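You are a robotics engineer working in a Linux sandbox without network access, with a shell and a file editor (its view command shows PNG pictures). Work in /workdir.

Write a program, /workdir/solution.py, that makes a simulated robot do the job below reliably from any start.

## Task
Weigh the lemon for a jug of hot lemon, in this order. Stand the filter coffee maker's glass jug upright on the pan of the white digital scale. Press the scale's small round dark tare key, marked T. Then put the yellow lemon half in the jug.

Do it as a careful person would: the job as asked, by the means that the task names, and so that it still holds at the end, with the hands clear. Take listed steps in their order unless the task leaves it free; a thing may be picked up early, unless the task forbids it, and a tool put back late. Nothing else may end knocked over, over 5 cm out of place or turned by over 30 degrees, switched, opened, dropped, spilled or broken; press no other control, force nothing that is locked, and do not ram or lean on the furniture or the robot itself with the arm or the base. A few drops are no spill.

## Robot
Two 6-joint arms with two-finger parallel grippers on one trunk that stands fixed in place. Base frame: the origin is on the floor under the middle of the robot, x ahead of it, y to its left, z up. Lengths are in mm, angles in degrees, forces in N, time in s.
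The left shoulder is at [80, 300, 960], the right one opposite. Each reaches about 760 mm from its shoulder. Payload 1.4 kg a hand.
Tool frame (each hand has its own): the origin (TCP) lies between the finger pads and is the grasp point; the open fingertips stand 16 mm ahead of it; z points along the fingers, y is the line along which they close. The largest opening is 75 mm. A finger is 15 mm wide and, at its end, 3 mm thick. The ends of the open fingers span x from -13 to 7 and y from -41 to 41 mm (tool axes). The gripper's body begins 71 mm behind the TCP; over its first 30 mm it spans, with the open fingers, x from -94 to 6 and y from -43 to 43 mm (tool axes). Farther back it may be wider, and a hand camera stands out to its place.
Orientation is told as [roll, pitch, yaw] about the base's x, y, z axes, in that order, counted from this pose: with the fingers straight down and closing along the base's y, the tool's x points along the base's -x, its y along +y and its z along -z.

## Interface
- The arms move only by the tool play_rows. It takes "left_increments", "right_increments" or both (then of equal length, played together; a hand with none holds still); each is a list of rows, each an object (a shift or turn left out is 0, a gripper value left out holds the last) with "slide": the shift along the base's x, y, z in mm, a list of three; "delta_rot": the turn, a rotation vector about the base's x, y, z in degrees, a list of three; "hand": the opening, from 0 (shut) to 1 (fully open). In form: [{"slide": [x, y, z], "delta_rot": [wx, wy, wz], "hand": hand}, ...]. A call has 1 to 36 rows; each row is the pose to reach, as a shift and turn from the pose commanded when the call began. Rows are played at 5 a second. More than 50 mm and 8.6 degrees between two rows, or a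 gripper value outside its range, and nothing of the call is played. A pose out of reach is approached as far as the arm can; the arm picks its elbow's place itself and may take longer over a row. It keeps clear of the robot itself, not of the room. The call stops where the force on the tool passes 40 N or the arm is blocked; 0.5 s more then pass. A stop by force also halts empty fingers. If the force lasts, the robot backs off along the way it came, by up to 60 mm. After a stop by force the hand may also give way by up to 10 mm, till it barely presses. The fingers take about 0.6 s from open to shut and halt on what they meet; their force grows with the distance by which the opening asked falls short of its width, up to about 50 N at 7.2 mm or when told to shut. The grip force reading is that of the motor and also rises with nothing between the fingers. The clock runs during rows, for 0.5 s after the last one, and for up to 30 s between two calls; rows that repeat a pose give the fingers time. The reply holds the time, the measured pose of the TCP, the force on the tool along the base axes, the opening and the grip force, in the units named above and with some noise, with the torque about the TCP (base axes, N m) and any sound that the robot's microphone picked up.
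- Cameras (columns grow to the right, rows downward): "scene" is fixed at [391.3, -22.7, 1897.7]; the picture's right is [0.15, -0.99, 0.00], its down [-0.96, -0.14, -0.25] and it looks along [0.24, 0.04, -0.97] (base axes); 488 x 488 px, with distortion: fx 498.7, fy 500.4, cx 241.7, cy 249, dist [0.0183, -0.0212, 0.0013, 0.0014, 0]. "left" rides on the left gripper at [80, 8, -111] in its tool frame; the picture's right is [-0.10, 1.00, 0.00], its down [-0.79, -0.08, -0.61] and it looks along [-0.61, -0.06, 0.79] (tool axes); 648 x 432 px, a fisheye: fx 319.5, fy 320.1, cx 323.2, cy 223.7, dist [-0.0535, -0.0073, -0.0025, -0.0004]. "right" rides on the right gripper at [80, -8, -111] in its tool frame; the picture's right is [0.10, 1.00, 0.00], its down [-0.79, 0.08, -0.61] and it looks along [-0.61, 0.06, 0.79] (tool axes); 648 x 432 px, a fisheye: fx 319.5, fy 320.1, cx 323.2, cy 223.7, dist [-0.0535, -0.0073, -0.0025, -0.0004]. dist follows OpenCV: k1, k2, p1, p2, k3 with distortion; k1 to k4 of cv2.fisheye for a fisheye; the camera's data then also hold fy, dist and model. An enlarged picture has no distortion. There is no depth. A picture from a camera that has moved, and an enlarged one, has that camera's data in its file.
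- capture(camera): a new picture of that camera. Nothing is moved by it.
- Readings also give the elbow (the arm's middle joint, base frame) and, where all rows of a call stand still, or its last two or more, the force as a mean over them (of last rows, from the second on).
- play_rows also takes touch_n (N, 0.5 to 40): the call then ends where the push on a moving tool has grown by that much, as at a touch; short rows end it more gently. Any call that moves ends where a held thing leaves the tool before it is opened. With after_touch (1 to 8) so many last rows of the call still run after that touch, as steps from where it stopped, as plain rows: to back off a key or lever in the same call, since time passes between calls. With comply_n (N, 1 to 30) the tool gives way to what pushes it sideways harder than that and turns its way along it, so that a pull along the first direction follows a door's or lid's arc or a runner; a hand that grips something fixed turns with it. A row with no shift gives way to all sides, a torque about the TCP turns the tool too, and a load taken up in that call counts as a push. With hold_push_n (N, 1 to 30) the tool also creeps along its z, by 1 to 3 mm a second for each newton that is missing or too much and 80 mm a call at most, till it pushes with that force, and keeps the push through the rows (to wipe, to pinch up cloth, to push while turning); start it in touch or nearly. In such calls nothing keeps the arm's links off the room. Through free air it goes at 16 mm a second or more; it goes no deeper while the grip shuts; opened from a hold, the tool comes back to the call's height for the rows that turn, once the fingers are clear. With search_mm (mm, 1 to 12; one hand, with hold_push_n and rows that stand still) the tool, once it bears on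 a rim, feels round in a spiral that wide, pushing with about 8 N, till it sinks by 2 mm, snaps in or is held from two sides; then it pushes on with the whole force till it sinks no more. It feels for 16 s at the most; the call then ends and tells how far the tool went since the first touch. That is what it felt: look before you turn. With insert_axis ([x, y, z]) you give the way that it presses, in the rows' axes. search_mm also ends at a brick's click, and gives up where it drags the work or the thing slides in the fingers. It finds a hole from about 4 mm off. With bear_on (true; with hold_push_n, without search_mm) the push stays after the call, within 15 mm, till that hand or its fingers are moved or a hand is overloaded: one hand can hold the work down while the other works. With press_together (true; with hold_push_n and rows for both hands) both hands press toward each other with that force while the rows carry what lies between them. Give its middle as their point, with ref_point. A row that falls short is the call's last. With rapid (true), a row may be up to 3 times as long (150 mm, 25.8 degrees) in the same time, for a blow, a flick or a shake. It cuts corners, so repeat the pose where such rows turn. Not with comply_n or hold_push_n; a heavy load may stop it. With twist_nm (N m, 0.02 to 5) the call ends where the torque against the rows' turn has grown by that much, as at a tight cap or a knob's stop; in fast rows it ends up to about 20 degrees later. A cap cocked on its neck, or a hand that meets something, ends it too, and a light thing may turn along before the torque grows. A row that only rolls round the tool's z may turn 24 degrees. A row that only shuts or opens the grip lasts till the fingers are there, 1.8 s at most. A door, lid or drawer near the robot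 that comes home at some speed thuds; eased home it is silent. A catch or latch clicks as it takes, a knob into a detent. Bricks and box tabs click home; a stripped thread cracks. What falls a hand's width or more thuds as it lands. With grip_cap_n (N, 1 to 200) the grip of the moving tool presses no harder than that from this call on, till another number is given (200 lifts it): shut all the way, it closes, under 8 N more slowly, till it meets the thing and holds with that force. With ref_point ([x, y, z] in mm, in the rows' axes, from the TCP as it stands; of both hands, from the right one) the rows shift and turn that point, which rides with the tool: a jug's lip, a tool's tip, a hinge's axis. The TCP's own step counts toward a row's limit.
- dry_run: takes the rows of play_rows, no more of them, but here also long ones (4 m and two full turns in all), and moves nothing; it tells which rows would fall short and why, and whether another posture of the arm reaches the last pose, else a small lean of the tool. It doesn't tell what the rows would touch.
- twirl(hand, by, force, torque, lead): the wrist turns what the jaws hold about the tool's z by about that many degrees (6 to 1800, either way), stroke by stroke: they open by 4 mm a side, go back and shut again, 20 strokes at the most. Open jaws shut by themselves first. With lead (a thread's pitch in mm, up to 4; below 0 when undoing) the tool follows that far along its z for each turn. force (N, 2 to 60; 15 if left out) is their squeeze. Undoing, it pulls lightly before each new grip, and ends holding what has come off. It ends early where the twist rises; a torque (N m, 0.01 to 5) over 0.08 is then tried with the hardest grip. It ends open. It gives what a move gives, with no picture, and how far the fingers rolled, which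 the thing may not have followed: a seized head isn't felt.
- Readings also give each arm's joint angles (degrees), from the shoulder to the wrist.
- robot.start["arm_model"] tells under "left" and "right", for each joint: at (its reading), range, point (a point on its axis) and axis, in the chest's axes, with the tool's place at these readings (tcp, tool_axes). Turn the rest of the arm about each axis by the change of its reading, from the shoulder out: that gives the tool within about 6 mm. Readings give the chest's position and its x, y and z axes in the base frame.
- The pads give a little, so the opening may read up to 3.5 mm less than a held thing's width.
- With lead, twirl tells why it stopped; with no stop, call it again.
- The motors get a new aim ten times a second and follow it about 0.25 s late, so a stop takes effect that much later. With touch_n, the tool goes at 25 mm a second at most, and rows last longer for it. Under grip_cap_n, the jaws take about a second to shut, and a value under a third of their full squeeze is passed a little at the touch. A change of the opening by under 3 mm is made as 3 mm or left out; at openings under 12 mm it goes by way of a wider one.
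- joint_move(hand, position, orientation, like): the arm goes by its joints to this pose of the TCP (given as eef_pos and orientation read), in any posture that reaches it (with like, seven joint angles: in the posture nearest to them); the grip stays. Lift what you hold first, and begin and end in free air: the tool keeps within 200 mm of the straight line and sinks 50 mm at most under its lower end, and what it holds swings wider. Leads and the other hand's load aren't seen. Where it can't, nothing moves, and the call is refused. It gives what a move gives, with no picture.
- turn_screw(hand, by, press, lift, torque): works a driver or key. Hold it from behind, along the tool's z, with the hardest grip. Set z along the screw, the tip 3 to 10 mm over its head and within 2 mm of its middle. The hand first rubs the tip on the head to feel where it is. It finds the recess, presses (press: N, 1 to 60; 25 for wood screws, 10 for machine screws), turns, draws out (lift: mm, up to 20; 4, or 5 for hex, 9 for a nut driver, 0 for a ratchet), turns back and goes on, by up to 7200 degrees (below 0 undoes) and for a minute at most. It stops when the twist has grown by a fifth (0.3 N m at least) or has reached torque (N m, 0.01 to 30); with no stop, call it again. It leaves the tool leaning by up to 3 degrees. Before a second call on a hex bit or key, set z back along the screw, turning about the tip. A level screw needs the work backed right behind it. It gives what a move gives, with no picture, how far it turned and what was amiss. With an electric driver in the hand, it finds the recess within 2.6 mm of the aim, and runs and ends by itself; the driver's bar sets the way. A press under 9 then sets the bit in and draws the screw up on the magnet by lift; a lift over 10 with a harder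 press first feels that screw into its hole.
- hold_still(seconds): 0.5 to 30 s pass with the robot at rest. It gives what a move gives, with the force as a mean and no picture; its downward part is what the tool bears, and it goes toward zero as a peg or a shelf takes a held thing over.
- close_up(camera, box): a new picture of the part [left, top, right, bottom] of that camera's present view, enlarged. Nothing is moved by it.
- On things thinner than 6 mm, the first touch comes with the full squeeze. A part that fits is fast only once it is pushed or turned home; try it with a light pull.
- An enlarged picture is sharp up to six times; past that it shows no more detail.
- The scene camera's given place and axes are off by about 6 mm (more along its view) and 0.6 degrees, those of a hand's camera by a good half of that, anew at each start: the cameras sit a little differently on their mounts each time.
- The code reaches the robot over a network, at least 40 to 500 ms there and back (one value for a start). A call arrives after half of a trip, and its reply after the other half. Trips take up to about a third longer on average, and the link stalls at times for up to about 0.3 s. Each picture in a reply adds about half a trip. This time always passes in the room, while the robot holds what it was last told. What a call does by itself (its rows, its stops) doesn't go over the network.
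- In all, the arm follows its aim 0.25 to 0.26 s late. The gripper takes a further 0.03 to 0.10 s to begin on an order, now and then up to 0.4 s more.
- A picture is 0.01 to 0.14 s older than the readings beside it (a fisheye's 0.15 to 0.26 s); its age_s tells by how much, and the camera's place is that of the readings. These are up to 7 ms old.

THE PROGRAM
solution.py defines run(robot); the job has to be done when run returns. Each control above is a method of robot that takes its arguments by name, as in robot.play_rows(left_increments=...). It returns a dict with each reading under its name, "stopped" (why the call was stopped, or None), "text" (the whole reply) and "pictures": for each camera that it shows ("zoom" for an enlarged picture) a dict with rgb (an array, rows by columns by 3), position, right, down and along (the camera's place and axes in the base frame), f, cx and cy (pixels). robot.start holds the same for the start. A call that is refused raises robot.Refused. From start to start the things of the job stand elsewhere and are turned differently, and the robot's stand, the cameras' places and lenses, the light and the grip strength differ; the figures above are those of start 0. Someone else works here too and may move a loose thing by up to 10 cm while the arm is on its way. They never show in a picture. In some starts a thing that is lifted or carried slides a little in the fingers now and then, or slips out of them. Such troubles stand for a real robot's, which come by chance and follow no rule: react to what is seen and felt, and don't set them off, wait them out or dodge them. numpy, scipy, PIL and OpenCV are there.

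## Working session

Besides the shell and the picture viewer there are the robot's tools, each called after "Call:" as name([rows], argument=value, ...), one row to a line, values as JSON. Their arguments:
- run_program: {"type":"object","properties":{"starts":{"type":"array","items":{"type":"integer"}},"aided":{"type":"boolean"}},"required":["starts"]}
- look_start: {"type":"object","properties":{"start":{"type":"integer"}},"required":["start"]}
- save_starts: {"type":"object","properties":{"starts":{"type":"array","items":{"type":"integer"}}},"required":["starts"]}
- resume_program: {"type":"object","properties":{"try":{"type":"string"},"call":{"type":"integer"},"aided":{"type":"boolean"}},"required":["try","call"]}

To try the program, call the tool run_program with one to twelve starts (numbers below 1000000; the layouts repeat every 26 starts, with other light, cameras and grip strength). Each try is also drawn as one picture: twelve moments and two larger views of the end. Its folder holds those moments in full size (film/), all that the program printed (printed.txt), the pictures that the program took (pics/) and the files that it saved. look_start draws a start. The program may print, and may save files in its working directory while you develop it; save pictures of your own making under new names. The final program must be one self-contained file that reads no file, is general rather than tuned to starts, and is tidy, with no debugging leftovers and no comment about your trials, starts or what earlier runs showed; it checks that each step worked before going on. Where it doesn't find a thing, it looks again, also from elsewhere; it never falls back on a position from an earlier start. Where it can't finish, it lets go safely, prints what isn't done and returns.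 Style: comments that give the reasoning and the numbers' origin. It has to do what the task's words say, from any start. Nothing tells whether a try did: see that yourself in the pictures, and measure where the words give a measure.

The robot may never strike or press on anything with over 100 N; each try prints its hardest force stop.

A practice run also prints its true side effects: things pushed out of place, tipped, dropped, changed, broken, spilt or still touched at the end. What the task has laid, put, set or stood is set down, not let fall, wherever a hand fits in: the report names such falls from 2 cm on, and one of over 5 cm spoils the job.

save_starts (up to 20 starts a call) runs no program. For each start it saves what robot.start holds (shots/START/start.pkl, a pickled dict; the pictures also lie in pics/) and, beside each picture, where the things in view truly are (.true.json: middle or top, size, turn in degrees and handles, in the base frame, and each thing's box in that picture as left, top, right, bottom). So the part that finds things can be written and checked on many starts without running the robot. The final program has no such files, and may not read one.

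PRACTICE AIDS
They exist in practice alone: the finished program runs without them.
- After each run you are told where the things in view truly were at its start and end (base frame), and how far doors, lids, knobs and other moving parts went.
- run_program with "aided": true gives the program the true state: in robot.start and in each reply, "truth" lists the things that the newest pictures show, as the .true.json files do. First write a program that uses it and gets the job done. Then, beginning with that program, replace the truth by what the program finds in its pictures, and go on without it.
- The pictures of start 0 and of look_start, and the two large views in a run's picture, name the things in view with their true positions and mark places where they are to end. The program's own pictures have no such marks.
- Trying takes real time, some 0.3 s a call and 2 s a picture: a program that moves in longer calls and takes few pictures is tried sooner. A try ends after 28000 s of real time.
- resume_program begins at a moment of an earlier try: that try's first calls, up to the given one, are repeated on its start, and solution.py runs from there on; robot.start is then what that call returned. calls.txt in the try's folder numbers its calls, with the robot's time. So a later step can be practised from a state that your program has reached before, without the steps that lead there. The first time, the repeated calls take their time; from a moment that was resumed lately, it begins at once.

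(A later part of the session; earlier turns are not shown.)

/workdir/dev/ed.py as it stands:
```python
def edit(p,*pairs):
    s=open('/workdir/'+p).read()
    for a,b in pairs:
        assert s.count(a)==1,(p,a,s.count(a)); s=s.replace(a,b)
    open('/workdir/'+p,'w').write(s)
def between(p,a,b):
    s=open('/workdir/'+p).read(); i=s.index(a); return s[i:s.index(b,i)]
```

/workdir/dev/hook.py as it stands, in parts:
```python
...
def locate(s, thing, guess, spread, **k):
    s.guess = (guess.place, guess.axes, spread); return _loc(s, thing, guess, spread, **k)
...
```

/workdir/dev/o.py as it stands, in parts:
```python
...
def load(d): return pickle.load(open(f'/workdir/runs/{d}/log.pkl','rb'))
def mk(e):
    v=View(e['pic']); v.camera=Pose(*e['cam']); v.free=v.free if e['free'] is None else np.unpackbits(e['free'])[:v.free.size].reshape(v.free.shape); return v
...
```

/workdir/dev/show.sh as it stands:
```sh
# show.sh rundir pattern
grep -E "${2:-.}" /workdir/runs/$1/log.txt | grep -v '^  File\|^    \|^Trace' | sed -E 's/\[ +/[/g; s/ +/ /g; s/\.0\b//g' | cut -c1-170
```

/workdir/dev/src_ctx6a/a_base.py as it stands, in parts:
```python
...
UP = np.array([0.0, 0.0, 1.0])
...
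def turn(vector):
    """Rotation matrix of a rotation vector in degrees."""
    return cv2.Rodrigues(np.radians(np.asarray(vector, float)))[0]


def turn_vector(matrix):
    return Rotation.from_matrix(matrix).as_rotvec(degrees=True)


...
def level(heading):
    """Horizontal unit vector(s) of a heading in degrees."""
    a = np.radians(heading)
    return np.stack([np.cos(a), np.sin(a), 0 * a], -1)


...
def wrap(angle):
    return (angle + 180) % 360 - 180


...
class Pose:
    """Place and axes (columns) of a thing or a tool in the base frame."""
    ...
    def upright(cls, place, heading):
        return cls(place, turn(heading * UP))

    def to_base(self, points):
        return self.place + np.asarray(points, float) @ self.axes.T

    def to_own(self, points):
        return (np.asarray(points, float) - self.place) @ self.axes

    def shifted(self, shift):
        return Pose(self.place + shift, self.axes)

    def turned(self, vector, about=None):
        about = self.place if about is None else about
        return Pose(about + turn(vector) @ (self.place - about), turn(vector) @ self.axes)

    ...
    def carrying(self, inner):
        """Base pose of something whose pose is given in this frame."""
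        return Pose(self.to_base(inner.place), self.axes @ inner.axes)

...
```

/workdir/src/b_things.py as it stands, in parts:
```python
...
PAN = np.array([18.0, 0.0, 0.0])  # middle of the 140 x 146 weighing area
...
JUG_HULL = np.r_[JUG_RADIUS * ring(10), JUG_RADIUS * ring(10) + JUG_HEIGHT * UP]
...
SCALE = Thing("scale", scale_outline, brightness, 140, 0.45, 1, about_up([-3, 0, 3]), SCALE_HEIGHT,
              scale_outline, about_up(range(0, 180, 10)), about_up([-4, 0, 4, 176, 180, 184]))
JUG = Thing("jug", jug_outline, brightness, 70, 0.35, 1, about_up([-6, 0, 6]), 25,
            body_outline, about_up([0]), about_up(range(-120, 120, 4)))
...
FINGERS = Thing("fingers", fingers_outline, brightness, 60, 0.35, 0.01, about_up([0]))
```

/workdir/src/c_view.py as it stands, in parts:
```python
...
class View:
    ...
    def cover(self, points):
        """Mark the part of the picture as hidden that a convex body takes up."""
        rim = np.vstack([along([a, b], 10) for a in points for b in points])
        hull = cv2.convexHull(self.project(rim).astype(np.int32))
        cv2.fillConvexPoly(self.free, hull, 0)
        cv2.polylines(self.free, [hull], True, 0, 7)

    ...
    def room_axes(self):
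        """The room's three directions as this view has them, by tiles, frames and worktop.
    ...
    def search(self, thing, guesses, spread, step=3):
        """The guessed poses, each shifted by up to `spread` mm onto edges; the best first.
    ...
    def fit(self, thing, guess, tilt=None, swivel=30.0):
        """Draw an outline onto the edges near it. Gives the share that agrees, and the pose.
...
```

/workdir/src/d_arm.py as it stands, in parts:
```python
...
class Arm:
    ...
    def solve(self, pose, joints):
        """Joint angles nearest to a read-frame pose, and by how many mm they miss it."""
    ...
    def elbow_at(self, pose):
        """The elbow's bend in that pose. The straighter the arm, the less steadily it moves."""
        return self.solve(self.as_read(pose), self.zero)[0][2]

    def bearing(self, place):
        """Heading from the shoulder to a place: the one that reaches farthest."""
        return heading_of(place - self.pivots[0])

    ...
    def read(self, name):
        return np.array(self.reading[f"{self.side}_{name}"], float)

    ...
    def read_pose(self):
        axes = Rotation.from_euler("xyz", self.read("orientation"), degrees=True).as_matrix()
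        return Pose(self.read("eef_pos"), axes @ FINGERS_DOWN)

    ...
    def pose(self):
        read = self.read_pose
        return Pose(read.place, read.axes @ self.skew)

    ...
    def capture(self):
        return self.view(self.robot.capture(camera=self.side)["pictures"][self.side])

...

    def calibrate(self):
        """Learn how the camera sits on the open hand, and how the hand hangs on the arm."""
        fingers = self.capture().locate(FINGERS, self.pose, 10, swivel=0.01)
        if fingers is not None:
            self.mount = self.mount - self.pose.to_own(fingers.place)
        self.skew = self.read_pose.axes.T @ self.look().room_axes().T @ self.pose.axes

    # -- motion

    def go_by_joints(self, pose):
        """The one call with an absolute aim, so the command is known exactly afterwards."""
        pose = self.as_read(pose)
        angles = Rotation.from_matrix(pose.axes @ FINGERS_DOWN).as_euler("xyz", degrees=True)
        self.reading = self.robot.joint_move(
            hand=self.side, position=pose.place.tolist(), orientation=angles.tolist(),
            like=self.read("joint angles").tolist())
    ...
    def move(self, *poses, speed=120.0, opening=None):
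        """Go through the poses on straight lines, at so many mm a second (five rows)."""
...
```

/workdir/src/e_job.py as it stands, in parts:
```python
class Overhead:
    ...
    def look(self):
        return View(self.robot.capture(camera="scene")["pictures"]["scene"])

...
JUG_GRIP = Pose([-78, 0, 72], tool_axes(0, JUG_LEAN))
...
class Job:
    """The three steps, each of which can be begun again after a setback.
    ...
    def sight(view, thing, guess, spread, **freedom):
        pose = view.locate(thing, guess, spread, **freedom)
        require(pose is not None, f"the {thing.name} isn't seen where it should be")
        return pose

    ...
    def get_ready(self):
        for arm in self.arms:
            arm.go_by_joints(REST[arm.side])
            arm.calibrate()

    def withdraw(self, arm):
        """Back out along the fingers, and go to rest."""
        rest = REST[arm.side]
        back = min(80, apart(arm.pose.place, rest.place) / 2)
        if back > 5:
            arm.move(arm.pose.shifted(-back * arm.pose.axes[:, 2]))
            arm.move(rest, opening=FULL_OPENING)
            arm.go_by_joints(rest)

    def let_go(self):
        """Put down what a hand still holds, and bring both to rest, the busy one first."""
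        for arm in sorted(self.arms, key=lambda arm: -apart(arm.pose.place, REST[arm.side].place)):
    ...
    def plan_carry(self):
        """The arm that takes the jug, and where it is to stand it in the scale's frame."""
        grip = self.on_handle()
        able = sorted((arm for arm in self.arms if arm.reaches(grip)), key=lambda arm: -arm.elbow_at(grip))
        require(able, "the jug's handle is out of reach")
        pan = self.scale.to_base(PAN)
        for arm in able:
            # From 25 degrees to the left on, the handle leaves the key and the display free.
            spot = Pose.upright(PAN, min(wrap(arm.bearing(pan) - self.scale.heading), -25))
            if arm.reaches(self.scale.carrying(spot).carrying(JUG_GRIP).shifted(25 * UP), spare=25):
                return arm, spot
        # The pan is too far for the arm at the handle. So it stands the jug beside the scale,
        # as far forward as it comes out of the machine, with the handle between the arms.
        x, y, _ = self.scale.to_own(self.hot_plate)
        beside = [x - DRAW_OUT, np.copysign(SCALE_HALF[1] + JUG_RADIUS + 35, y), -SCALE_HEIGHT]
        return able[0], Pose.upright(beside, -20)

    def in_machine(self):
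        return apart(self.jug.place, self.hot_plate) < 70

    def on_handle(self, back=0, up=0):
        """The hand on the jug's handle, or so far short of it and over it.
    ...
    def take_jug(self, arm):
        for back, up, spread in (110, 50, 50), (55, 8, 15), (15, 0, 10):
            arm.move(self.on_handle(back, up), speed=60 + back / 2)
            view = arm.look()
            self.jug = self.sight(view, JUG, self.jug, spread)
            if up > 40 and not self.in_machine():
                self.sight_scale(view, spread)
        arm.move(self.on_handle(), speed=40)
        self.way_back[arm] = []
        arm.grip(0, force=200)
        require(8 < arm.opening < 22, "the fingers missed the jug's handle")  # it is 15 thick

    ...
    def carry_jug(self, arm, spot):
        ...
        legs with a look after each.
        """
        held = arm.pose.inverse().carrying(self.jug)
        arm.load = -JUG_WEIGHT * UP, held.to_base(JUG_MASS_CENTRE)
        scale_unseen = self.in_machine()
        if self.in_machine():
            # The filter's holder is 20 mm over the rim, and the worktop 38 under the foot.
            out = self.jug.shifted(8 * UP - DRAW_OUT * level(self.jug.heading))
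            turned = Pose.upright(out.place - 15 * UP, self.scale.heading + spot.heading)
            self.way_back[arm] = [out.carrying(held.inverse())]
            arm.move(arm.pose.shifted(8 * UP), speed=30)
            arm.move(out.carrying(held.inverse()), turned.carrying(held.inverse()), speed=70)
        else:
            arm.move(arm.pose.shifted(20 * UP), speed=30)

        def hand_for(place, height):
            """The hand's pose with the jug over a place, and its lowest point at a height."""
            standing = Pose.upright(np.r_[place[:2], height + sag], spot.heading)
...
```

```bash
cd /workdir && sh dev/show.sh 028_start17 '.' | sed -n '1,8p;38,70p'; python - <<'E'
import sys; sys.argv=['x']
exec(open('/workdir/dev/o.py').read())
st,V,M=load('028_start17')
for m in M[:32]:
    if m[0]=='right': print(m[1],m[3],m[4]-m[3])
print(st['arm_model']['right']['range'])
st,V,M=load('028_start22')
for m in M[:50]:
    if m[0]=='right': print(m[1],m[3],m[4]-m[3])
E
```

```text
l go_by_joints #1 t1.4 [462.2 250.7 968.7] h -0 err [2.2 0.7 -1.3] [0.2 0.2 -0.2] F [5. 0.2 -1.4] g 75 0
 see #2 v0 fingers 0.63 [455.7 250.9 966.5] h 179.3 tilt 115.2 
r go_by_joints #4 t3.9 [398.8 -300.7 967.7] h -0 err [-1.2 -0.7 -2.3] [-0.3 0.8 -0.2] F [2.7 -0.1 1.4] g 75 0
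 see #5 v1 fingers 0.61 [404.4 -301.2 968. ] h -179.9 tilt 135.8 
 see #7 v2 scale 0.80 [641.1 -231.2 823.7] h -0.5 tilt 0.4 true [660, -235, 799] -90 tilt 0 
l move #8 t9.4 [459.1 249.5 969.9] h -0 err [-0.9 -0.5 -0.1] [0.2 0.2 -0.2] F [0.1 0.7 -2.3] g 75 0
 see #9 v3 jug 0.64 [755.4 195.3 828.6] h 9.5 tilt 0.6 true [764. 206.1] z [828, 956] h 12 tilt 0 
l move #10 t15.6 [570.7 163.9 949.7] h 9 err [0. -0.1 -1.6] [-0.1 0.3 -0.2] F [-3.4 2.4 0.4] g 75 0
l grip #36 t58.8 [533.9 -12.4 861.5] h -23 75 F [0.5 -1.1 -0.2] g 75 0.1
l move #37 t61.3 [488.8 7.5 871.3] h -23 err [-0.5 1.3 -3.2] [0.2 0.5 -0.2] F [3. -2.1 -1.9] g 75 0
l move #38 t63.9 [426.5 31.6 920.7] h -23 err [0.1 0.5 -0.6] [-0.1 -0.1 -0.2] F [3.5 -1.6 -1.3] g 75 0.1
 see #39 v13 jug 0.60 [602.1 -45.4 791.3] h -21.6 tilt 0.4 true [606. -37.4] z [790, 918] h -20 tilt 0 
 see #39 v14 scale 0.77 [648.5 -242. 814.1] h -2 tilt 1 true [660, -235, 799] -90 tilt 0 
 REL [-53.3 195.3 -19.3] tilt 0.6 true [-54. 197.6] low -18 mid -18 tilt 0
l move #40 t69.2 [459.6 370.3 967.7] h -0 err [-0.4 0.3 -2.3] [0.1 0.2 -0.4] F [-2.4 -1.2 -1.4] g 75 0.1
r move #41 t74 [427.5 24.9 913.9] h -21 err [0.4 0.5 1. ] [0.4 0. 0.2] F [-0.3 -2.7 1.6] g 75 0.1
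 see #42 v15 jug 0.47 [588.6 -9.5 794.4] h -20.8 tilt 6 true [606. -37.4] z [790, 918] h -20 tilt 0 
 see #42 v16 scale 0.42 [553.7 -113. 802.6] h -10.3 tilt 4.8 true [660, -235, 799] -90 tilt 0 NONE
SETBACK the scale isn't seen where it should be
r move #43 t77.6 [356.8 51.2 938.4] h -22 err [-0.6 -1.1 -2.7] [-0. 0.8 -0.1] F [0.7 -5.4 -0.1] g 75 0.1
r move #44 t82.4 [399.8 -299.6 967.4] h 0 err [-0.2 0.4 -2.6] [0.1 0.2 0.1] F [-3.2 0.5 -1.8] g 75 0.1
r go_by_joints #45 t83.3 [399.8 -299.5 967.6] h 0 err [-0.2 0.5 -2.4] [0.1 0.2 0.1] F [-1.3 0.3 -2.3] g 75 0.1
l move #46 t85.7 [404.7 370.9 995.3] h -0 err [-0.5 0.3 1.9] [0. -0.2 -0. ] F [3. 0.1 -0.1] g 75 0.1
l move #47 t88.5 [459.3 249.9 967.6] h -0 err [-0.7 -0.1 -2.4] [-0.1 0.4 -0.1] F [-3.6 2.1 0.1] g 75 0.2
l go_by_joints #48 t89.5 [459.3 250.1 967.7] h -0 err [-0.7 0.1 -2.3] [-0.1 0.4 -0.1] F [0. 0.5 -0.4] g 75 0.1
 see #49 v17 scale 0.80 [641.1 -231.1 823.7] h -0.4 tilt 0.3 true [660, -235, 799] -90 tilt 0 
l move #50 t93.1 [459.5 250.3 970.4] h -0 err [-0.5 0.3 0.4] [0. -0.1 -0.1] F [1.6 0.3 -1.6] g 75 0.1
 see #51 v18 jug 0.61 [598.8 -39.9 790. ] h -22 tilt 0.8 true [606. -37.4] z [790, 918] h -20 tilt 0 
l move #52 t96.5 [459.2 369.2 968.3] h -0 err [-0.8 -0.8 -1.7] [-0.3 0.6 -0. ] F [-4. -1.9 -0.7] g 75 0.1
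r move #53 t101.3 [424. 28.8 910.4] h -21 err [0.2 -1. -1.1] [0.2 0.6 0.3] F [0.1 -6.3 -0.1] g 75 0.1
 see #54 v19 jug 0.44 [589.4 -9.8 793.1] h -20.9 tilt 5.8 true [606. -37.4] z [790, 918] h -20 tilt 0 
 see #54 v20 scale 0.39 [548.4 -112.2 802.1] h -12.8 tilt 4.8 true [660, -235, 799] -90 tilt 0 NONE
SETBACK the scale isn't seen where it should be
r move #55 t105.1 [353. 56.2 935.4] h -22 err [-1.2 -0. -2.7] [0.3 0.9 -0.3] F [1.6 -5.3 -0.3] g 75 0
r move #56 t110.1 [399.5 -300.5 966.9] h 0 err [-0.5 -0.5 -3.1] [0.1 0.2 0. ] F [-3.2 1. -1.1] g 75 0
r go_by_joints #57 t111.1 [399.1 -299. 967.7] h 0 err [-0.9 1. -2.3] [-0. 0.3 0.2] F [2.4 -0.5 -0.8] g 75 0
l move #58 t113.4 [405.3 369.8 994.8] h 0 err [-0.2 0.5 0.7] [0.2 -0.3 0.2] F [2.4 0.2 0.9] g 75 0
l move #59 t116.2 [458.5 250.7 967.2] h -0 err [-1.5 0.7 -2.8] [-0.1 0.5 -0.1] F [-3.4 1.5 -0.7] g 75 0.1
l go_by_joints #60 t117.2 [458.5 250.6 967.3] h -0 err [-1.5 0.6 -2.7] [0.1 0.5 -0.2] F [-0.4 0.6 -0.5] g 75 0.1
 see #61 v21 scale 0.80 [641.1 -231.2 823.3] h -0.4 tilt 0.4 true [660, -235, 799] -90 tilt 0 
l move #62 t121.3 [459.5 250.1 968.8] h 0 err [-0.5 0.1 -1.2] [-0.2 0.1 0.2] F [-0.5 1. -0.5] g 75 0.1
go_by_joints [  0.  -14.3 128.4  21.7  90.4  -0. ] [-0.1 -0.4  0.2 -0.6 -0.4  0. ]
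move [ 59.2  37.5  92.   19.1 163.3  53.9] [ 0.3  1.  -0.8  1.2  0.6  0.6]
move [ 68.8  42.5  74.3  66.4 165.1  89.4] [ 0.3  0.7 -0.8  0.7  1.   0.6]
move [  1.  -18.4 135.1  12.9  91.3  -2.9] [-0.2  0.4 -0.7  0.7 -0.2 -0.3]
go_by_joints [  1.1 -18.4 135.   12.9  91.3  -2.8] [-0.1 -0.2 -0.3  0.3  0.  -0.1]
[[-148.0, 173.0], [-88.0, 118.0], [0.0, 0.0], [2.0, 175.0], [-88.0, 88.0], [2.0, 178.0], [-118.0, 118.0]]
go_by_joints [ -0.1 -14.1 128.5  21.6  90.3   0.1] [ 0.  -0.6  0.1 -0.5 -0.3 -0.1]
move [ 59.   57.7  58.8  32.3 162.3  57.4] [ 0.3  0.9 -0.7  0.4  0.7  0.3]
move [ 67.2  67.5  31.2  76.8 164.3  85.4] [ 0.2  0.3  0.4 -0.1  0.9  0. ]
move [  0.3 -17.9 134.1  14.3  90.5   0.8] [-0.5  0.5 -0.9  0.8 -0.5 -0.6]
go_by_joints [  0.2 -17.9 134.   14.5  90.5   0.7] [-0.2 -0.1 -0.4  0.2 -0.1 -0.3]
move [ 53.1  57.4  61.5  16.7 158.8  44.4] [ 0.2  0.8 -0.4 -0.1  0.6 -0.1]
move [ 49.4  62.   58.2   9.3 154.7  42. ] [-0.2  1.  -0.7  0.1 -0.4 -0. ]
move [ 44.7  64.2  53.6  10.8 147.9  39.9] [-0.3  0.5 -0.2  0.  -0.4  0.1]
move [ 43.2  66.   50.8   7.1 148.2  36.1] [-0.2  0.9 -0.3 -0.5  0.4 -0.5]
grip [ 43.2  66.   50.8   6.9 148.3  35.7] [-0.2  0.9 -0.3 -0.3  0.3 -0.1]
move [ 43.2  65.2  48.4   9.9 148.6  35.4] [-0.1 -2.9 -1.  -2.1  1.8  0.1]
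move [ 44.1  77.5  24.3  29.2 154.7  35. ] [ 0.2  1.6 -9.1  1.8  2.4  0. ]
move [ 43.7  70.2  33.8  24.2 154.2  35.1] [-0.1 -2.8  0.6 -3.2  2.   0.3]
move [ 39.7  57.6  58.2   3.1 151.8  30.4] [0. 0. 0. 0. 0. 0.]
grip [ 39.4  57.2  59.2   2.2 151.9  30. ] [ 0.3  0.4 -1.   1.  -0.1  0.4]
move [ 46.2  47.8  67.7  11.9 158.7  39.6] [ 0.9  0.2 -0.2  0.3 -0.1  0.4]
move [ -1.3 -18.6 132.5  15.7  90.6   0.5] [ 1.1  0.   1.6 -0.6 -0.5 -0.3]
go_by_joints [  0.  -18.5 133.3  14.8  90.7   0.5] [ 0.   0.5  0.3 -0.2 -0.4 -0.1]
```

```bash
cd /workdir && cat dev/ho.py; echo ----; cat dev/lay.py
```

```text
exec(open('/workdir/dev/p.py').read())
import json,glob
class R: pass
for k in (5,9,16,17,18,20,22,25):
    st=pickle.load(open(f'/workdir/shots/{k}/start.pkl','rb'))
    T={t['name']:t for f in glob.glob(f'/workdir/shots/{k}/pics/*.true.json') for t in json.load(open(f))['things']}
    r=R(); r.start=st; j=Job(r)
    t=T['coffee jug']; h=wrap(t['yaw']+180); j.jug=Pose.upright(np.r_[np.array(t['centre'][:2])+24.5*level(h)[:2],828],h); j.hot_plate=j.jug.place
    j.scale=Pose.upright(np.r_[T['kitchen scale']['centre'][:2],808],0)
    out=j.scale.to_own(j.out_of_machine().place)
    el=lambda a,p:round(a.elbow_at(j.scale.carrying(p).carrying(JUG_GRIP)))
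    pan=j.scale.to_base(PAN)
    s=f"{k} pan L{el(j.left,Pose.upright(PAN+25*UP,min(wrap(j.left.bearing(pan)),-25)))} R{el(j.right,Pose.upright(PAN+25*UP,-25))} out_x {out[0]:.0f} |"
    now=clear_of_scale(PAN+200*level(heading_of(out-PAN)),111)
    for name,p in ('now',now),('outx',np.r_[out[0],85+111,-18]),('outx,30',np.r_[out[0],85+91,-18]),('-25',np.r_[out[0]-25,85+91,-18]):
        s+=f' {name}:'+','.join(f'{el(j.left,Pose.upright(p,h))}/{el(j.right,Pose.upright(p,h))}' for h in (-25,-15))
    print(s)
----
exec(open('/workdir/dev/p.py').read())
import json,glob,time
class R: pass
for k in range(26):
    st=pickle.load(open(f'/workdir/shots/{k}/start.pkl','rb'))
    T={t['name']:t for f in glob.glob(f'/workdir/shots/{k}/pics/*.true.json') for t in json.load(open(f))['things']}
    r=R(); r.start=st; j=Job(r)
    t=T['coffee jug']; h=wrap(t['yaw']+180); j.jug=Pose.upright(np.r_[np.array(t['centre'][:2])+24.5*level(h)[:2],828],h); j.hot_plate=j.jug.place
    j.scale=Pose.upright(np.r_[T['kitchen scale']['centre'][:2],808],0)
    t0=time.time(); arm,spot=j.plan_carry(); t1=time.time()-t0
    out=j.out_of_machine().place; goal=j.scale.to_base(spot.place)
    m=T.get('filter coffee maker',dict(centre=j.hot_plate+[25,-40,0],yaw=-148,size=[150,255])); M=Pose.upright(m['centre'],m['yaw'])
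    P=M.to_own(along([out,goal],5))[:,:2]; d=np.linalg.norm((np.abs(P)-np.array(m['size'][:2])/2).clip(0),axis=1)
    l=np.array(T['lemon half']['centre']); L=Pose.upright(np.r_[l[:2],790],0)
    j.jug=j.scale.carrying(Pose.upright(PAN,spot.heading)); t0=time.time()
    hand=j.lemon_grip(j.right,L); t2=time.time()-t0; back=-level(heading_of(hand.axes[:,2]))
    room=min(j.room_for(p) for p in REST['right'].way_to(hand.shifted(85*UP+60*back),10,5))
    ab=j.in_mouth(j.right,35)
    print(k,'edge',j.hot_plate[0].round()-271,'scale',j.scale.place[:2],'hand-over' if spot.place[2]<0 else '','machine',d[0].round(),d.min().round(),'lemon',l[:2],'rad',round(apart(l,j.right.pivots[0])),'from pan',round(apart(l,j.jug.place)),'room',round(j.room_for(hand)),round(room),'mouth lean',round(180-ab.tilt),f'{t1:.2f} {t2:.2f}')
```

```bash
cd /workdir && cat > dev/ho.py <<'E'
exec(open('/workdir/dev/p.py').read())
import json,glob
class R: pass
for k in range(26):
    st=pickle.load(open(f'/workdir/shots/{k}/start.pkl','rb'))
    T={t['name']:t for f in glob.glob(f'/workdir/shots/{k}/pics/*.true.json') for t in json.load(open(f))['things']}
    r=R(); r.start=st; j=Job(r)
    t=T['coffee jug']; h=wrap(t['yaw']+180); j.jug=Pose.upright(np.r_[np.array(t['centre'][:2])+24.5*level(h)[:2],828],h); j.hot_plate=j.jug.place
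    j.scale=Pose.upright(np.r_[T['kitchen scale']['centre'][:2],808],0)
    def el(a,p,back=0):
        g=j.scale.carrying(p).carrying(JUG_GRIP); g=g.shifted(-back*level(p.heading)+back/2*UP)
        q,miss=a.solve(g,a.zero); return f'{q[2]:.0f}'+(f'y{q[4]:.0f}' if abs(q[4]-90)>50 else '')+('!' if miss>0.5 else '')
    pan=j.scale.to_base(PAN)
    eL=j.left.elbow_at(j.scale.carrying(Pose.upright(PAN+25*UP,min(wrap(j.left.bearing(pan)),-25))).carrying(JUG_GRIP))
    if eL>50: continue
    arm,spot=j.plan_carry()
    s=f"{k} sc{j.scale.place[:2]} jug{j.jug.place[:2]} pan L{eL:.0f} R{el(j.right,Pose.upright(PAN+25*UP,-25))},{el(j.right,Pose.upright(PAN+25*UP,-25),110)} {'HO' if spot.place[2]<0 else '  '}|"
    x,y,_=j.scale.to_own(j.hot_plate); p=[x-160,181,-18]
    s+=' '.join(f'h{h}: {el(j.left,Pose.upright(p,h))}/{el(j.right,Pose.upright(p,h))},{el(j.right,Pose.upright(p,h),110)}' for h in (-20,-10,0))
    print(s)
E
python dev/ho.py
```

```text
5 sc[ 660. -208.] jug[764.  206.1] pan L46 R98,110y145 HO|h-20: 113/88y149,87y157 h-10: 108/102,112y149 h0: 100/112,128
16 sc[ 660. -252.] jug[764.  256.1] pan L15 R104,117y141 HO|h-20: 105/99y146,102y155 h-10: 99/111,123y146 h0: 89/120,137
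17 sc[ 660. -235.] jug[764.  206.1] pan L26 R102,115y142 HO|h-20: 108/95y147,97y156 h-10: 103/108,119y148 h0: 93/117,134
18 sc[ 660. -312.] jug[764.  206.1] pan L15 R109,125 HO|h-20: 91/112y141,118y152 h-10: 82/122,135y141 h0: 69/128,147
20 sc[ 660. -302.] jug[764.  206.1] pan L15 R109,124 HO|h-20: 94/110y142,116y153 h-10: 86/120,133y142 h0: 73/127,145
22 sc[ 710. -173.] jug[814.  256.1] pan L23 R76,91y145 HO|h-20: 107/62y148,67y156 h-10: 103/81,96y147 h0: 96/92,113
25 sc[ 710. -241.] jug[814.  206.1] pan L15 R87,104 HO|h-20: 95/84y144,92y153 h-10: 89/97,113y143 h0: 79/106,127
```

```bash
cd /workdir && cat dev/ed.py && cat > dev/y3.py <<'E'
import sys; sys.argv=['x']
exec(open('/workdir/dev/o.py').read())
for d,idx in (('028_start17',[15,19,23]),('028_start22',[32])):
    st,V,M=load(d)
    for i in idx:
        e=V[i]; v=mk(e); err=turn_vector(v.room_axes())*[1,1,0]
        tcp=v.camera.place+np.array([131*np.cos(np.radians(-21)),131*np.sin(np.radians(-21)),37])
        v.camera=v.camera.turned(-err,about=tcp)
        g=e['guess']; jug=v.locate(JUG,Pose(g[0],g[1]),50)
        v.cover(jug.to_base(JUG_HULL)); g=V[i+1]['guess']
        poses=v.search(SCALE,map(Pose(g[0],g[1]).turned,SCALE.doubts),50)
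        sh,sc=max((v.fit(SCALE,p) for p in poses),key=lambda e:e[0])
        print(err,'jug',jug.place,round(jug.tilt,1),'guess',g[0],'scale',round(sh,2),sc.place,round(sc.tilt,1),round(sc.heading,1),'rel',sc.to_own(jug.place))
E
python dev/y3.py
```

```text
def edit(p,*pairs):
    s=open('/workdir/'+p).read()
    for a,b in pairs:
        assert s.count(a)==1,(p,a,s.count(a)); s=s.replace(a,b)
    open('/workdir/'+p,'w').write(s)
def between(p,a,b):
    s=open('/workdir/'+p).read(); i=s.index(a); return s[i:s.index(b,i)]
[ 8.5  3.7 -0. ] jug [586.2 -19.9 806.9] 0.6 guess [ 648.5 -242.   814.1] scale 0.73 [ 643.4 -217.2  830.5] 1.7 0.2 rel [-57.  197.9 -19. ]
[8.5 3.9 0. ] jug [586.7 -19.2 807.2] 0.7 guess [ 641.1 -231.1  823.7] scale 0.71 [ 644.8 -216.3  830.9] 1.9 0.9 rel [-55.5 198.4 -19. ]
[ 8.6  3.7 -0. ] jug [586.9 -21.4 807.5] 0.9 guess [ 641.1 -231.2  823.3] scale 0.69 [ 642.8 -217.   831.1] 1.7 -0.2 rel [-57.1 195.8 -18.6]
[ 7.7  1.8 -0. ] jug [681.5 -59.5 816.2] 16.7 guess [ 717.5 -171.6  826. ] scale 0.38 [ 684.2 -155.6  827.9] 0.7 -1.3 rel [ -5.   96.1 -11.3]
```

```bash
cd /workdir && cp -r src dev/src_ctx7a && python - <<'E'
exec(open('/workdir/dev/ed.py').read())
edit('src/d_arm.py',
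(between('src/d_arm.py','    def calibrate(self):','    # -- motion'),
'''    def calibrate(self):
        """Learn from the open fingers how the camera sits on the hand."""
        fingers = self.capture().locate(FINGERS, self.pose, 10, swivel=0.01)
        if fingers is not None:
            self.mount = self.mount - self.pose.to_own(fingers.place)

    def align(self, heading_too=True):
        """Learn from the room's lines how the hand truly hangs; it changes with the posture."""
        error = turn_vector(self.look().room_axes()) * [1, 1, heading_too]
        self.skew = self.read_pose.axes.T @ turn(-error) @ self.pose.axes

'''))
edit('src/e_job.py',
('''            arm.calibrate()
''','''            arm.calibrate()
            arm.align()
'''),
('''            arm.go_by_joints(rest)

''','''            arm.go_by_joints(rest)
            arm.align()

'''),
('''            arm.move(self.on_handle(back, up), speed=60 + back / 2)
            view = arm.look()
            self.jug = self.sight(view, JUG, self.jug, spread)
            if up > 40 and not self.in_machine():
''','''            first = up > 40
            arm.move(self.on_handle(back, up), speed=60 + back / 2)
            if first:  # the machine stands askew, so its lines would spoil the heading
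                arm.align(heading_too=False)
            view = arm.look()
            self.jug = self.sight(view, JUG, self.jug, spread)
            if first and not self.in_machine():
'''),
("Pose.upright(beside, -20)","Pose.upright(beside, -10)"),
('''            turned = Pose.upright(out.place - 15 * UP, self.scale.heading + spot.heading)
''','''            # Turned to the right, the hand gets the scale into its view.
            turned = Pose.upright(out.place - 15 * UP, self.scale.heading + min(spot.heading, -25))
'''))
E
sh dev/build.sh
```

```text
(no output)
```

Call:
run_program(starts=[17,22,18,5,16,25], aided=true)

```text
start 17: the program ran to its end; ended at 207 s after 127 calls; force stops 0; side effects: none; picture: runs/029_start17/film.png
truly, at the start (base frame, mm): coffee jug middle [740.0, 201.0, 892.0], turned -168.0 degrees; kitchen scale pan top [678.0, -235.0, 808.0], turned -90.0 degrees; kitchen scale tare button middle [574.0, -290.0, 809.0], slid to -0.0 (shut 0.0, open 2.0); lemon half middle [661.0, -430.0, 803.0], turned -59.0 degrees; kitchen scale middle [660.0, -235.0, 799.0], turned -90.0 degrees; corner cupboard second drawer middle [643.0, -300.0, 678.0], slid to 0.0 (shut 0.0, open 266.0); coffee maker switch middle [714.0, 286.0, 814.0], turned to 0.0 degrees (shut 0.0, open 50.0); corner cupboard first drawer middle [643.0, 100.0, 678.0], slid to 0.0 (shut 0.0, open 266.0); coffee filter cone middle [764.0, 206.0, 1023.0], turned -148.0 degrees; filter coffee maker middle [789.0, 166.0, 944.0], turned -148.0 degrees
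truly, at the end (base frame, mm): coffee jug middle [657.0, -218.0, 872.0], turned 152.0 degrees; kitchen scale pan top [678.0, -235.0, 808.0], turned -90.0 degrees; kitchen scale tare button middle [574.0, -290.0, 809.0], slid to -0.0 (shut 0.0, open 2.0); lemon half middle [677.0, -230.0, 825.0], turned -29.0 degrees; coffee maker switch middle [714.0, 286.0, 814.0], turned to 0.0 degrees (shut 0.0, open 50.0); kitchen scale middle [660.0, -235.0, 799.0], turned -90.0 degrees; coffee filter cone middle [764.0, 206.0, 1023.0], turned -148.0 degrees; corner cupboard second drawer middle [643.0, -300.0, 678.0], slid to 0.0 (shut 0.0, open 266.0); filter coffee maker middle [789.0, 166.0, 944.0], turned -148.0 degrees; corner cupboard first drawer middle [643.0, 100.0, 678.0], slid to 0.0 (shut 0.0, open 266.0); mug middle [783.0, 197.0, 1228.0], turned -170.0 degrees
truly, parts that move: kitchen scale tare button slides from 0 (shut) to 2 (open) mm: -0 at the start, -0 to 2 on the way, -0 at the end; corner cupboard second drawer slides from 0 (shut) to 266 (open) mm: 0 at the start, 0 to 0 on the way, 0 at the end; coffee maker switch turns from 0 (shut) to 50 (open) degrees: 0 at the start, 0 to 0 on the way, 0 at the end; corner cupboard first drawer slides from 0 (shut) to 266 (open) mm: 0 at the start, 0 to 0 on the way, 0 at the end
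Done: the jug stands on the tared scale, with the lemon in it.

start 22: the program ran to its end; ended at 198 s after 132 calls; force stops 0; side effects: none; picture: runs/029_start22/film.png
truly, at the start (base frame, mm): coffee jug middle [790.0, 251.0, 892.0], turned -168.0 degrees; kitchen scale pan top [728.0, -173.0, 808.0], turned -90.0 degrees; kitchen scale tare button middle [624.0, -228.0, 809.0], slid to -0.0 (shut 0.0, open 2.0); lemon half middle [707.0, -328.0, 803.0], turned -87.0 degrees; kitchen scale middle [710.0, -173.0, 799.0], turned -90.0 degrees; corner cupboard second drawer middle [693.0, -250.0, 678.0], slid to 0.0 (shut 0.0, open 266.0); coffee maker switch middle [764.0, 336.0, 814.0], turned to 0.0 degrees (shut 0.0, open 50.0); corner cupboard first drawer middle [693.0, 150.0, 678.0], slid to 0.0 (shut 0.0, open 266.0); coffee filter cone middle [814.0, 256.0, 1023.0], turned -148.0 degrees
truly, at the end (base frame, mm): coffee jug middle [703.0, -160.0, 872.0], turned 151.0 degrees; kitchen scale pan top [728.0, -173.0, 808.0], turned -90.0 degrees; kitchen scale tare button middle [624.0, -228.0, 809.0], slid to -0.0 (shut 0.0, open 2.0); lemon half middle [723.0, -171.0, 825.0], turned -68.0 degrees; coffee filter cone middle [814.0, 256.0, 1023.0], turned -148.0 degrees; coffee maker switch middle [764.0, 336.0, 814.0], turned to 0.0 degrees (shut 0.0, open 50.0); kitchen scale middle [710.0, -173.0, 799.0], turned -90.0 degrees; corner cupboard first drawer middle [693.0, 150.0, 678.0], slid to 0.0 (shut 0.0, open 266.0); corner cupboard second drawer middle [693.0, -250.0, 678.0], slid to 0.0 (shut 0.0, open 266.0); filter coffee maker middle [839.0, 216.0, 944.0], turned -148.0 degrees
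truly, parts that move: kitchen scale tare button slides from 0 (shut) to 2 (open) mm: -0 at the start, -0 to 2 on the way, -0 at the end; corner cupboard second drawer slides from 0 (shut) to 266 (open) mm: 0 at the start, 0 to 0 on the way, 0 at the end; coffee maker switch turns from 0 (shut) to 50 (open) degrees: 0 at the start, 0 to 0 on the way, 0 at the end; corner cupboard first drawer slides from 0 (shut) to 266 (open) mm: 0 at the start, 0 to 0 on the way, 0 at the end
Done: the jug stands on the tared scale, with the lemon in it.

start 18: the program ran to its end; ended at 237 s after 141 calls; force stops 0; side effects: none; picture: runs/029_start18/film.png
truly, at the start (base frame, mm): coffee jug middle [740.0, 201.0, 892.0], turned -168.0 degrees; kitchen scale pan top [678.0, -312.0, 808.0], turned -90.0 degrees; kitchen scale tare button middle [574.0, -367.0, 809.0], slid to -0.0 (shut 0.0, open 2.0); lemon half middle [700.0, -477.0, 803.0], turned 17.0 degrees; kitchen scale middle [660.0, -312.0, 799.0], turned -90.0 degrees; corner cupboard second drawer middle [643.0, -300.0, 678.0], slid to 0.0 (shut 0.0, open 266.0); coffee maker switch middle [714.0, 286.0, 814.0], turned to 0.0 degrees (shut 0.0, open 50.0); corner cupboard first drawer middle [643.0, 100.0, 678.0], slid to 0.0 (shut 0.0, open 266.0); coffee filter cone middle [764.0, 206.0, 1023.0], turned -148.0 degrees; filter coffee maker middle [789.0, 166.0, 944.0], turned -148.0 degrees
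truly, at the end (base frame, mm): coffee jug middle [667.0, -302.0, 872.0], turned 150.0 degrees; kitchen scale pan top [678.0, -312.0, 808.0], turned -90.0 degrees; kitchen scale tare button middle [574.0, -367.0, 809.0], slid to -0.0 (shut 0.0, open 2.0); lemon half middle [683.0, -313.0, 825.0], turned 37.0 degrees; coffee maker switch middle [714.0, 286.0, 814.0], turned to 0.0 degrees (shut 0.0, open 50.0); coffee filter cone middle [764.0, 206.0, 1023.0], turned -148.0 degrees; kitchen scale middle [660.0, -312.0, 799.0], turned -90.0 degrees; filter coffee maker middle [789.0, 166.0, 944.0], turned -148.0 degrees; corner cupboard first drawer middle [643.0, 100.0, 678.0], slid to 0.0 (shut 0.0, open 266.0); corner cupboard second drawer middle [643.0, -300.0, 678.0], slid to 0.0 (shut 0.0, open 266.0); mug middle [783.0, 197.0, 1228.0], turned -170.0 degrees
truly, parts that move: kitchen scale tare button slides from 0 (shut) to 2 (open) mm: -0 at the start, -0 to 2 on the way, -0 at the end; corner cupboard second drawer slides from 0 (shut) to 266 (open) mm: 0 at the start, 0 to 0 on the way, 0 at the end; coffee maker switch turns from 0 (shut) to 50 (open) degrees: 0 at the start, 0 to 0 on the way, 0 at the end; corner cupboard first drawer slides from 0 (shut) to 266 (open) mm: 0 at the start, 0 to 0 on the way, 0 at the end
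Setback in putting the lemon in the jug: the scale isn't seen where it should be
Done: the jug stands on the tared scale, with the lemon in it.

start 5: the program ran to its end; ended at 350 s after 199 calls; force stops 0; side effects: none; picture: runs/029_start5/film.png
truly, at the start (base frame, mm): coffee jug middle [740.0, 201.0, 892.0], turned -168.0 degrees; kitchen scale pan top [678.0, -208.0, 808.0], turned -90.0 degrees; kitchen scale tare button middle [574.0, -263.0, 809.0], slid to -0.0 (shut 0.0, open 2.0); lemon half middle [669.0, -362.0, 803.0], turned -174.0 degrees; kitchen scale middle [660.0, -208.0, 799.0], turned -90.0 degrees; corner cupboard second drawer middle [643.0, -300.0, 678.0], slid to 0.0 (shut 0.0, open 266.0); coffee maker switch middle [714.0, 286.0, 814.0], turned to 0.0 degrees (shut 0.0, open 50.0); corner cupboard first drawer middle [643.0, 100.0, 678.0], slid to 0.0 (shut 0.0, open 266.0); coffee filter cone middle [764.0, 206.0, 1023.0], turned -148.0 degrees; filter coffee maker middle [789.0, 166.0, 944.0], turned -148.0 degrees
truly, at the end (base frame, mm): coffee jug middle [647.0, -195.0, 872.0], turned 150.0 degrees; kitchen scale pan top [678.0, -208.0, 808.0], turned -90.0 degrees; kitchen scale tare button middle [574.0, -263.0, 809.0], slid to -0.0 (shut 0.0, open 2.0); lemon half middle [663.0, -206.0, 825.0], turned -151.0 degrees; coffee maker switch middle [714.0, 286.0, 814.0], turned to 0.0 degrees (shut 0.0, open 50.0); coffee filter cone middle [764.0, 206.0, 1023.0], turned -148.0 degrees; kitchen scale middle [660.0, -208.0, 799.0], turned -90.0 degrees; filter coffee maker middle [789.0, 166.0, 944.0], turned -148.0 degrees; corner cupboard first drawer middle [643.0, 100.0, 678.0],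 slid to 0.0 (shut 0.0, open 266.0); corner cupboard second drawer middle [643.0, -300.0, 678.0], slid to 0.0 (shut 0.0, open 266.0); mug middle [783.0, 197.0, 1228.0], turned -170.0 degrees
truly, parts that move: kitchen scale tare button slides from 0 (shut) to 2 (open) mm: -0 at the start, -0 to 2 on the way, -0 at the end; corner cupboard second drawer slides from 0 (shut) to 266 (open) mm: 0 at the start, 0 to 0 on the way, 0 at the end; coffee maker switch turns from 0 (shut) to 50 (open) degrees: 0 at the start, 0 to 0 on the way, 0 at the end; corner cupboard first drawer slides from 0 (shut) to 266 (open) mm: 0 at the start, 0 to 0 on the way, 0 at the end
Setback in standing the jug on the scale: the jug isn't seen where it should be
Setback in standing the jug on the scale: a pose is out of reach
Done: the jug stands on the tared scale, with the lemon in it.

start 16: the program ran to its end; ended at 213 s after 141 calls; force stops 0; side effects: none; picture: runs/029_start16/film.png
truly, at the start (base frame, mm): coffee jug middle [740.0, 251.0, 892.0], turned -168.0 degrees; kitchen scale pan top [678.0, -252.0, 808.0], turned -90.0 degrees; kitchen scale tare button middle [574.0, -307.0, 809.0], slid to -0.0 (shut 0.0, open 2.0); lemon half middle [548.0, -414.0, 803.0], turned 74.0 degrees; kitchen scale middle [660.0, -252.0, 799.0], turned -90.0 degrees; corner cupboard second drawer middle [643.0, -250.0, 678.0], slid to 0.0 (shut 0.0, open 266.0); coffee maker switch middle [714.0, 336.0, 814.0], turned to 0.0 degrees (shut 0.0, open 50.0); corner cupboard first drawer middle [643.0, 150.0, 678.0], slid to 0.0 (shut 0.0, open 266.0); coffee filter cone middle [764.0, 256.0, 1023.0], turned -148.0 degrees; filter coffee maker middle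 [789.0, 216.0, 944.0], turned -148.0 degrees
truly, at the end (base frame, mm): coffee jug middle [659.0, -241.0, 872.0], turned 151.0 degrees; kitchen scale pan top [678.0, -252.0, 808.0], turned -90.0 degrees; kitchen scale tare button middle [574.0, -307.0, 809.0], slid to -0.0 (shut 0.0, open 2.0); lemon half middle [681.0, -249.0, 825.0], turned 118.0 degrees; coffee maker switch middle [714.0, 336.0, 814.0], turned to 0.0 degrees (shut 0.0, open 50.0); coffee filter cone middle [764.0, 256.0, 1023.0], turned -148.0 degrees; kitchen scale middle [660.0, -252.0, 799.0], turned -90.0 degrees; corner cupboard first drawer middle [643.0, 150.0, 678.0], slid to 0.0 (shut 0.0, open 266.0); filter coffee maker middle [789.0, 216.0, 944.0], turned -148.0 degrees; corner cupboard second drawer middle [643.0, -250.0, 678.0], slid to 0.0 (shut 0.0, open 266.0); mug middle [783.0, 247.0, 1228.0], turned -170.0 degrees; mug middle [783.0, 132.0, 1228.0], turned -170.0 degrees
truly, parts that move: kitchen scale tare button slides from 0 (shut) to 2 (open) mm: -0 at the start, -0 to 2 on the way, -0 at the end; corner cupboard second drawer slides from 0 (shut) to 266 (open) mm: 0 at the start, 0 to 0 on the way, 0 at the end; coffee maker switch turns from 0 (shut) to 50 (open) degrees: 0 at the start, 0 to 0 on the way, 0 at the end; corner cupboard first drawer slides from 0 (shut) to 266 (open) mm: 0 at the start, 0 to 0 on the way, 0 at the end
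Setback in putting the lemon in the jug: the lemon has been moved
Done: the jug stands on the tared scale, with the lemon in it.

start 25: the program ran to its end; ended at 207 s after 138 calls; force stops 0; side effects: none; picture: runs/029_start25/film.png
truly, at the start (base frame, mm): coffee jug middle [790.0, 201.0, 892.0], turned -168.0 degrees; kitchen scale pan top [728.0, -241.0, 808.0], turned -90.0 degrees; kitchen scale tare button middle [624.0, -296.0, 809.0], slid to -0.0 (shut 0.0, open 2.0); lemon half middle [700.0, -385.0, 803.0], turned -12.0 degrees; kitchen scale middle [710.0, -241.0, 799.0], turned -90.0 degrees; corner cupboard second drawer middle [693.0, -300.0, 678.0], slid to 0.0 (shut 0.0, open 266.0); coffee maker switch middle [764.0, 286.0, 814.0], turned to 0.0 degrees (shut 0.0, open 50.0); corner cupboard first drawer middle [693.0, 100.0, 678.0], slid to 0.0 (shut 0.0, open 266.0); coffee filter cone middle [814.0, 206.0, 1023.0], turned -148.0 degrees
truly, at the end (base frame, mm): coffee jug middle [709.0, -231.0, 872.0], turned 151.0 degrees; kitchen scale pan top [728.0, -241.0, 808.0], turned -90.0 degrees; kitchen scale tare button middle [624.0, -296.0, 809.0], slid to -0.0 (shut 0.0, open 2.0); lemon half middle [734.0, -242.0, 825.0], turned 17.0 degrees; coffee maker switch middle [764.0, 286.0, 814.0], turned to 0.0 degrees (shut 0.0, open 50.0); coffee filter cone middle [814.0, 206.0, 1023.0], turned -148.0 degrees; kitchen scale middle [710.0, -241.0, 799.0], turned -90.0 degrees; corner cupboard first drawer middle [693.0, 100.0, 678.0], slid to 0.0 (shut 0.0, open 266.0); filter coffee maker middle [839.0, 166.0, 944.0], turned -148.0 degrees; corner cupboard second drawer middle [693.0, -300.0,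 678.0], slid to 0.0 (shut 0.0, open 266.0)
truly, parts that move: kitchen scale tare button slides from 0 (shut) to 2 (open) mm: -0 at the start, -0 to 2 on the way, -0 at the end; corner cupboard second drawer slides from 0 (shut) to 266 (open) mm: 0 at the start, 0 to 0 on the way, 0 at the end; coffee maker switch turns from 0 (shut) to 50 (open) degrees: 0 at the start, 0 to 0 on the way, 0 at the end; corner cupboard first drawer slides from 0 (shut) to 266 (open) mm: 0 at the start, 0 to 0 on the way, 0 at the end
Setback in putting the lemon in the jug: the lemon has been moved
Done: the jug stands on the tared scale, with the lemon in it.
```

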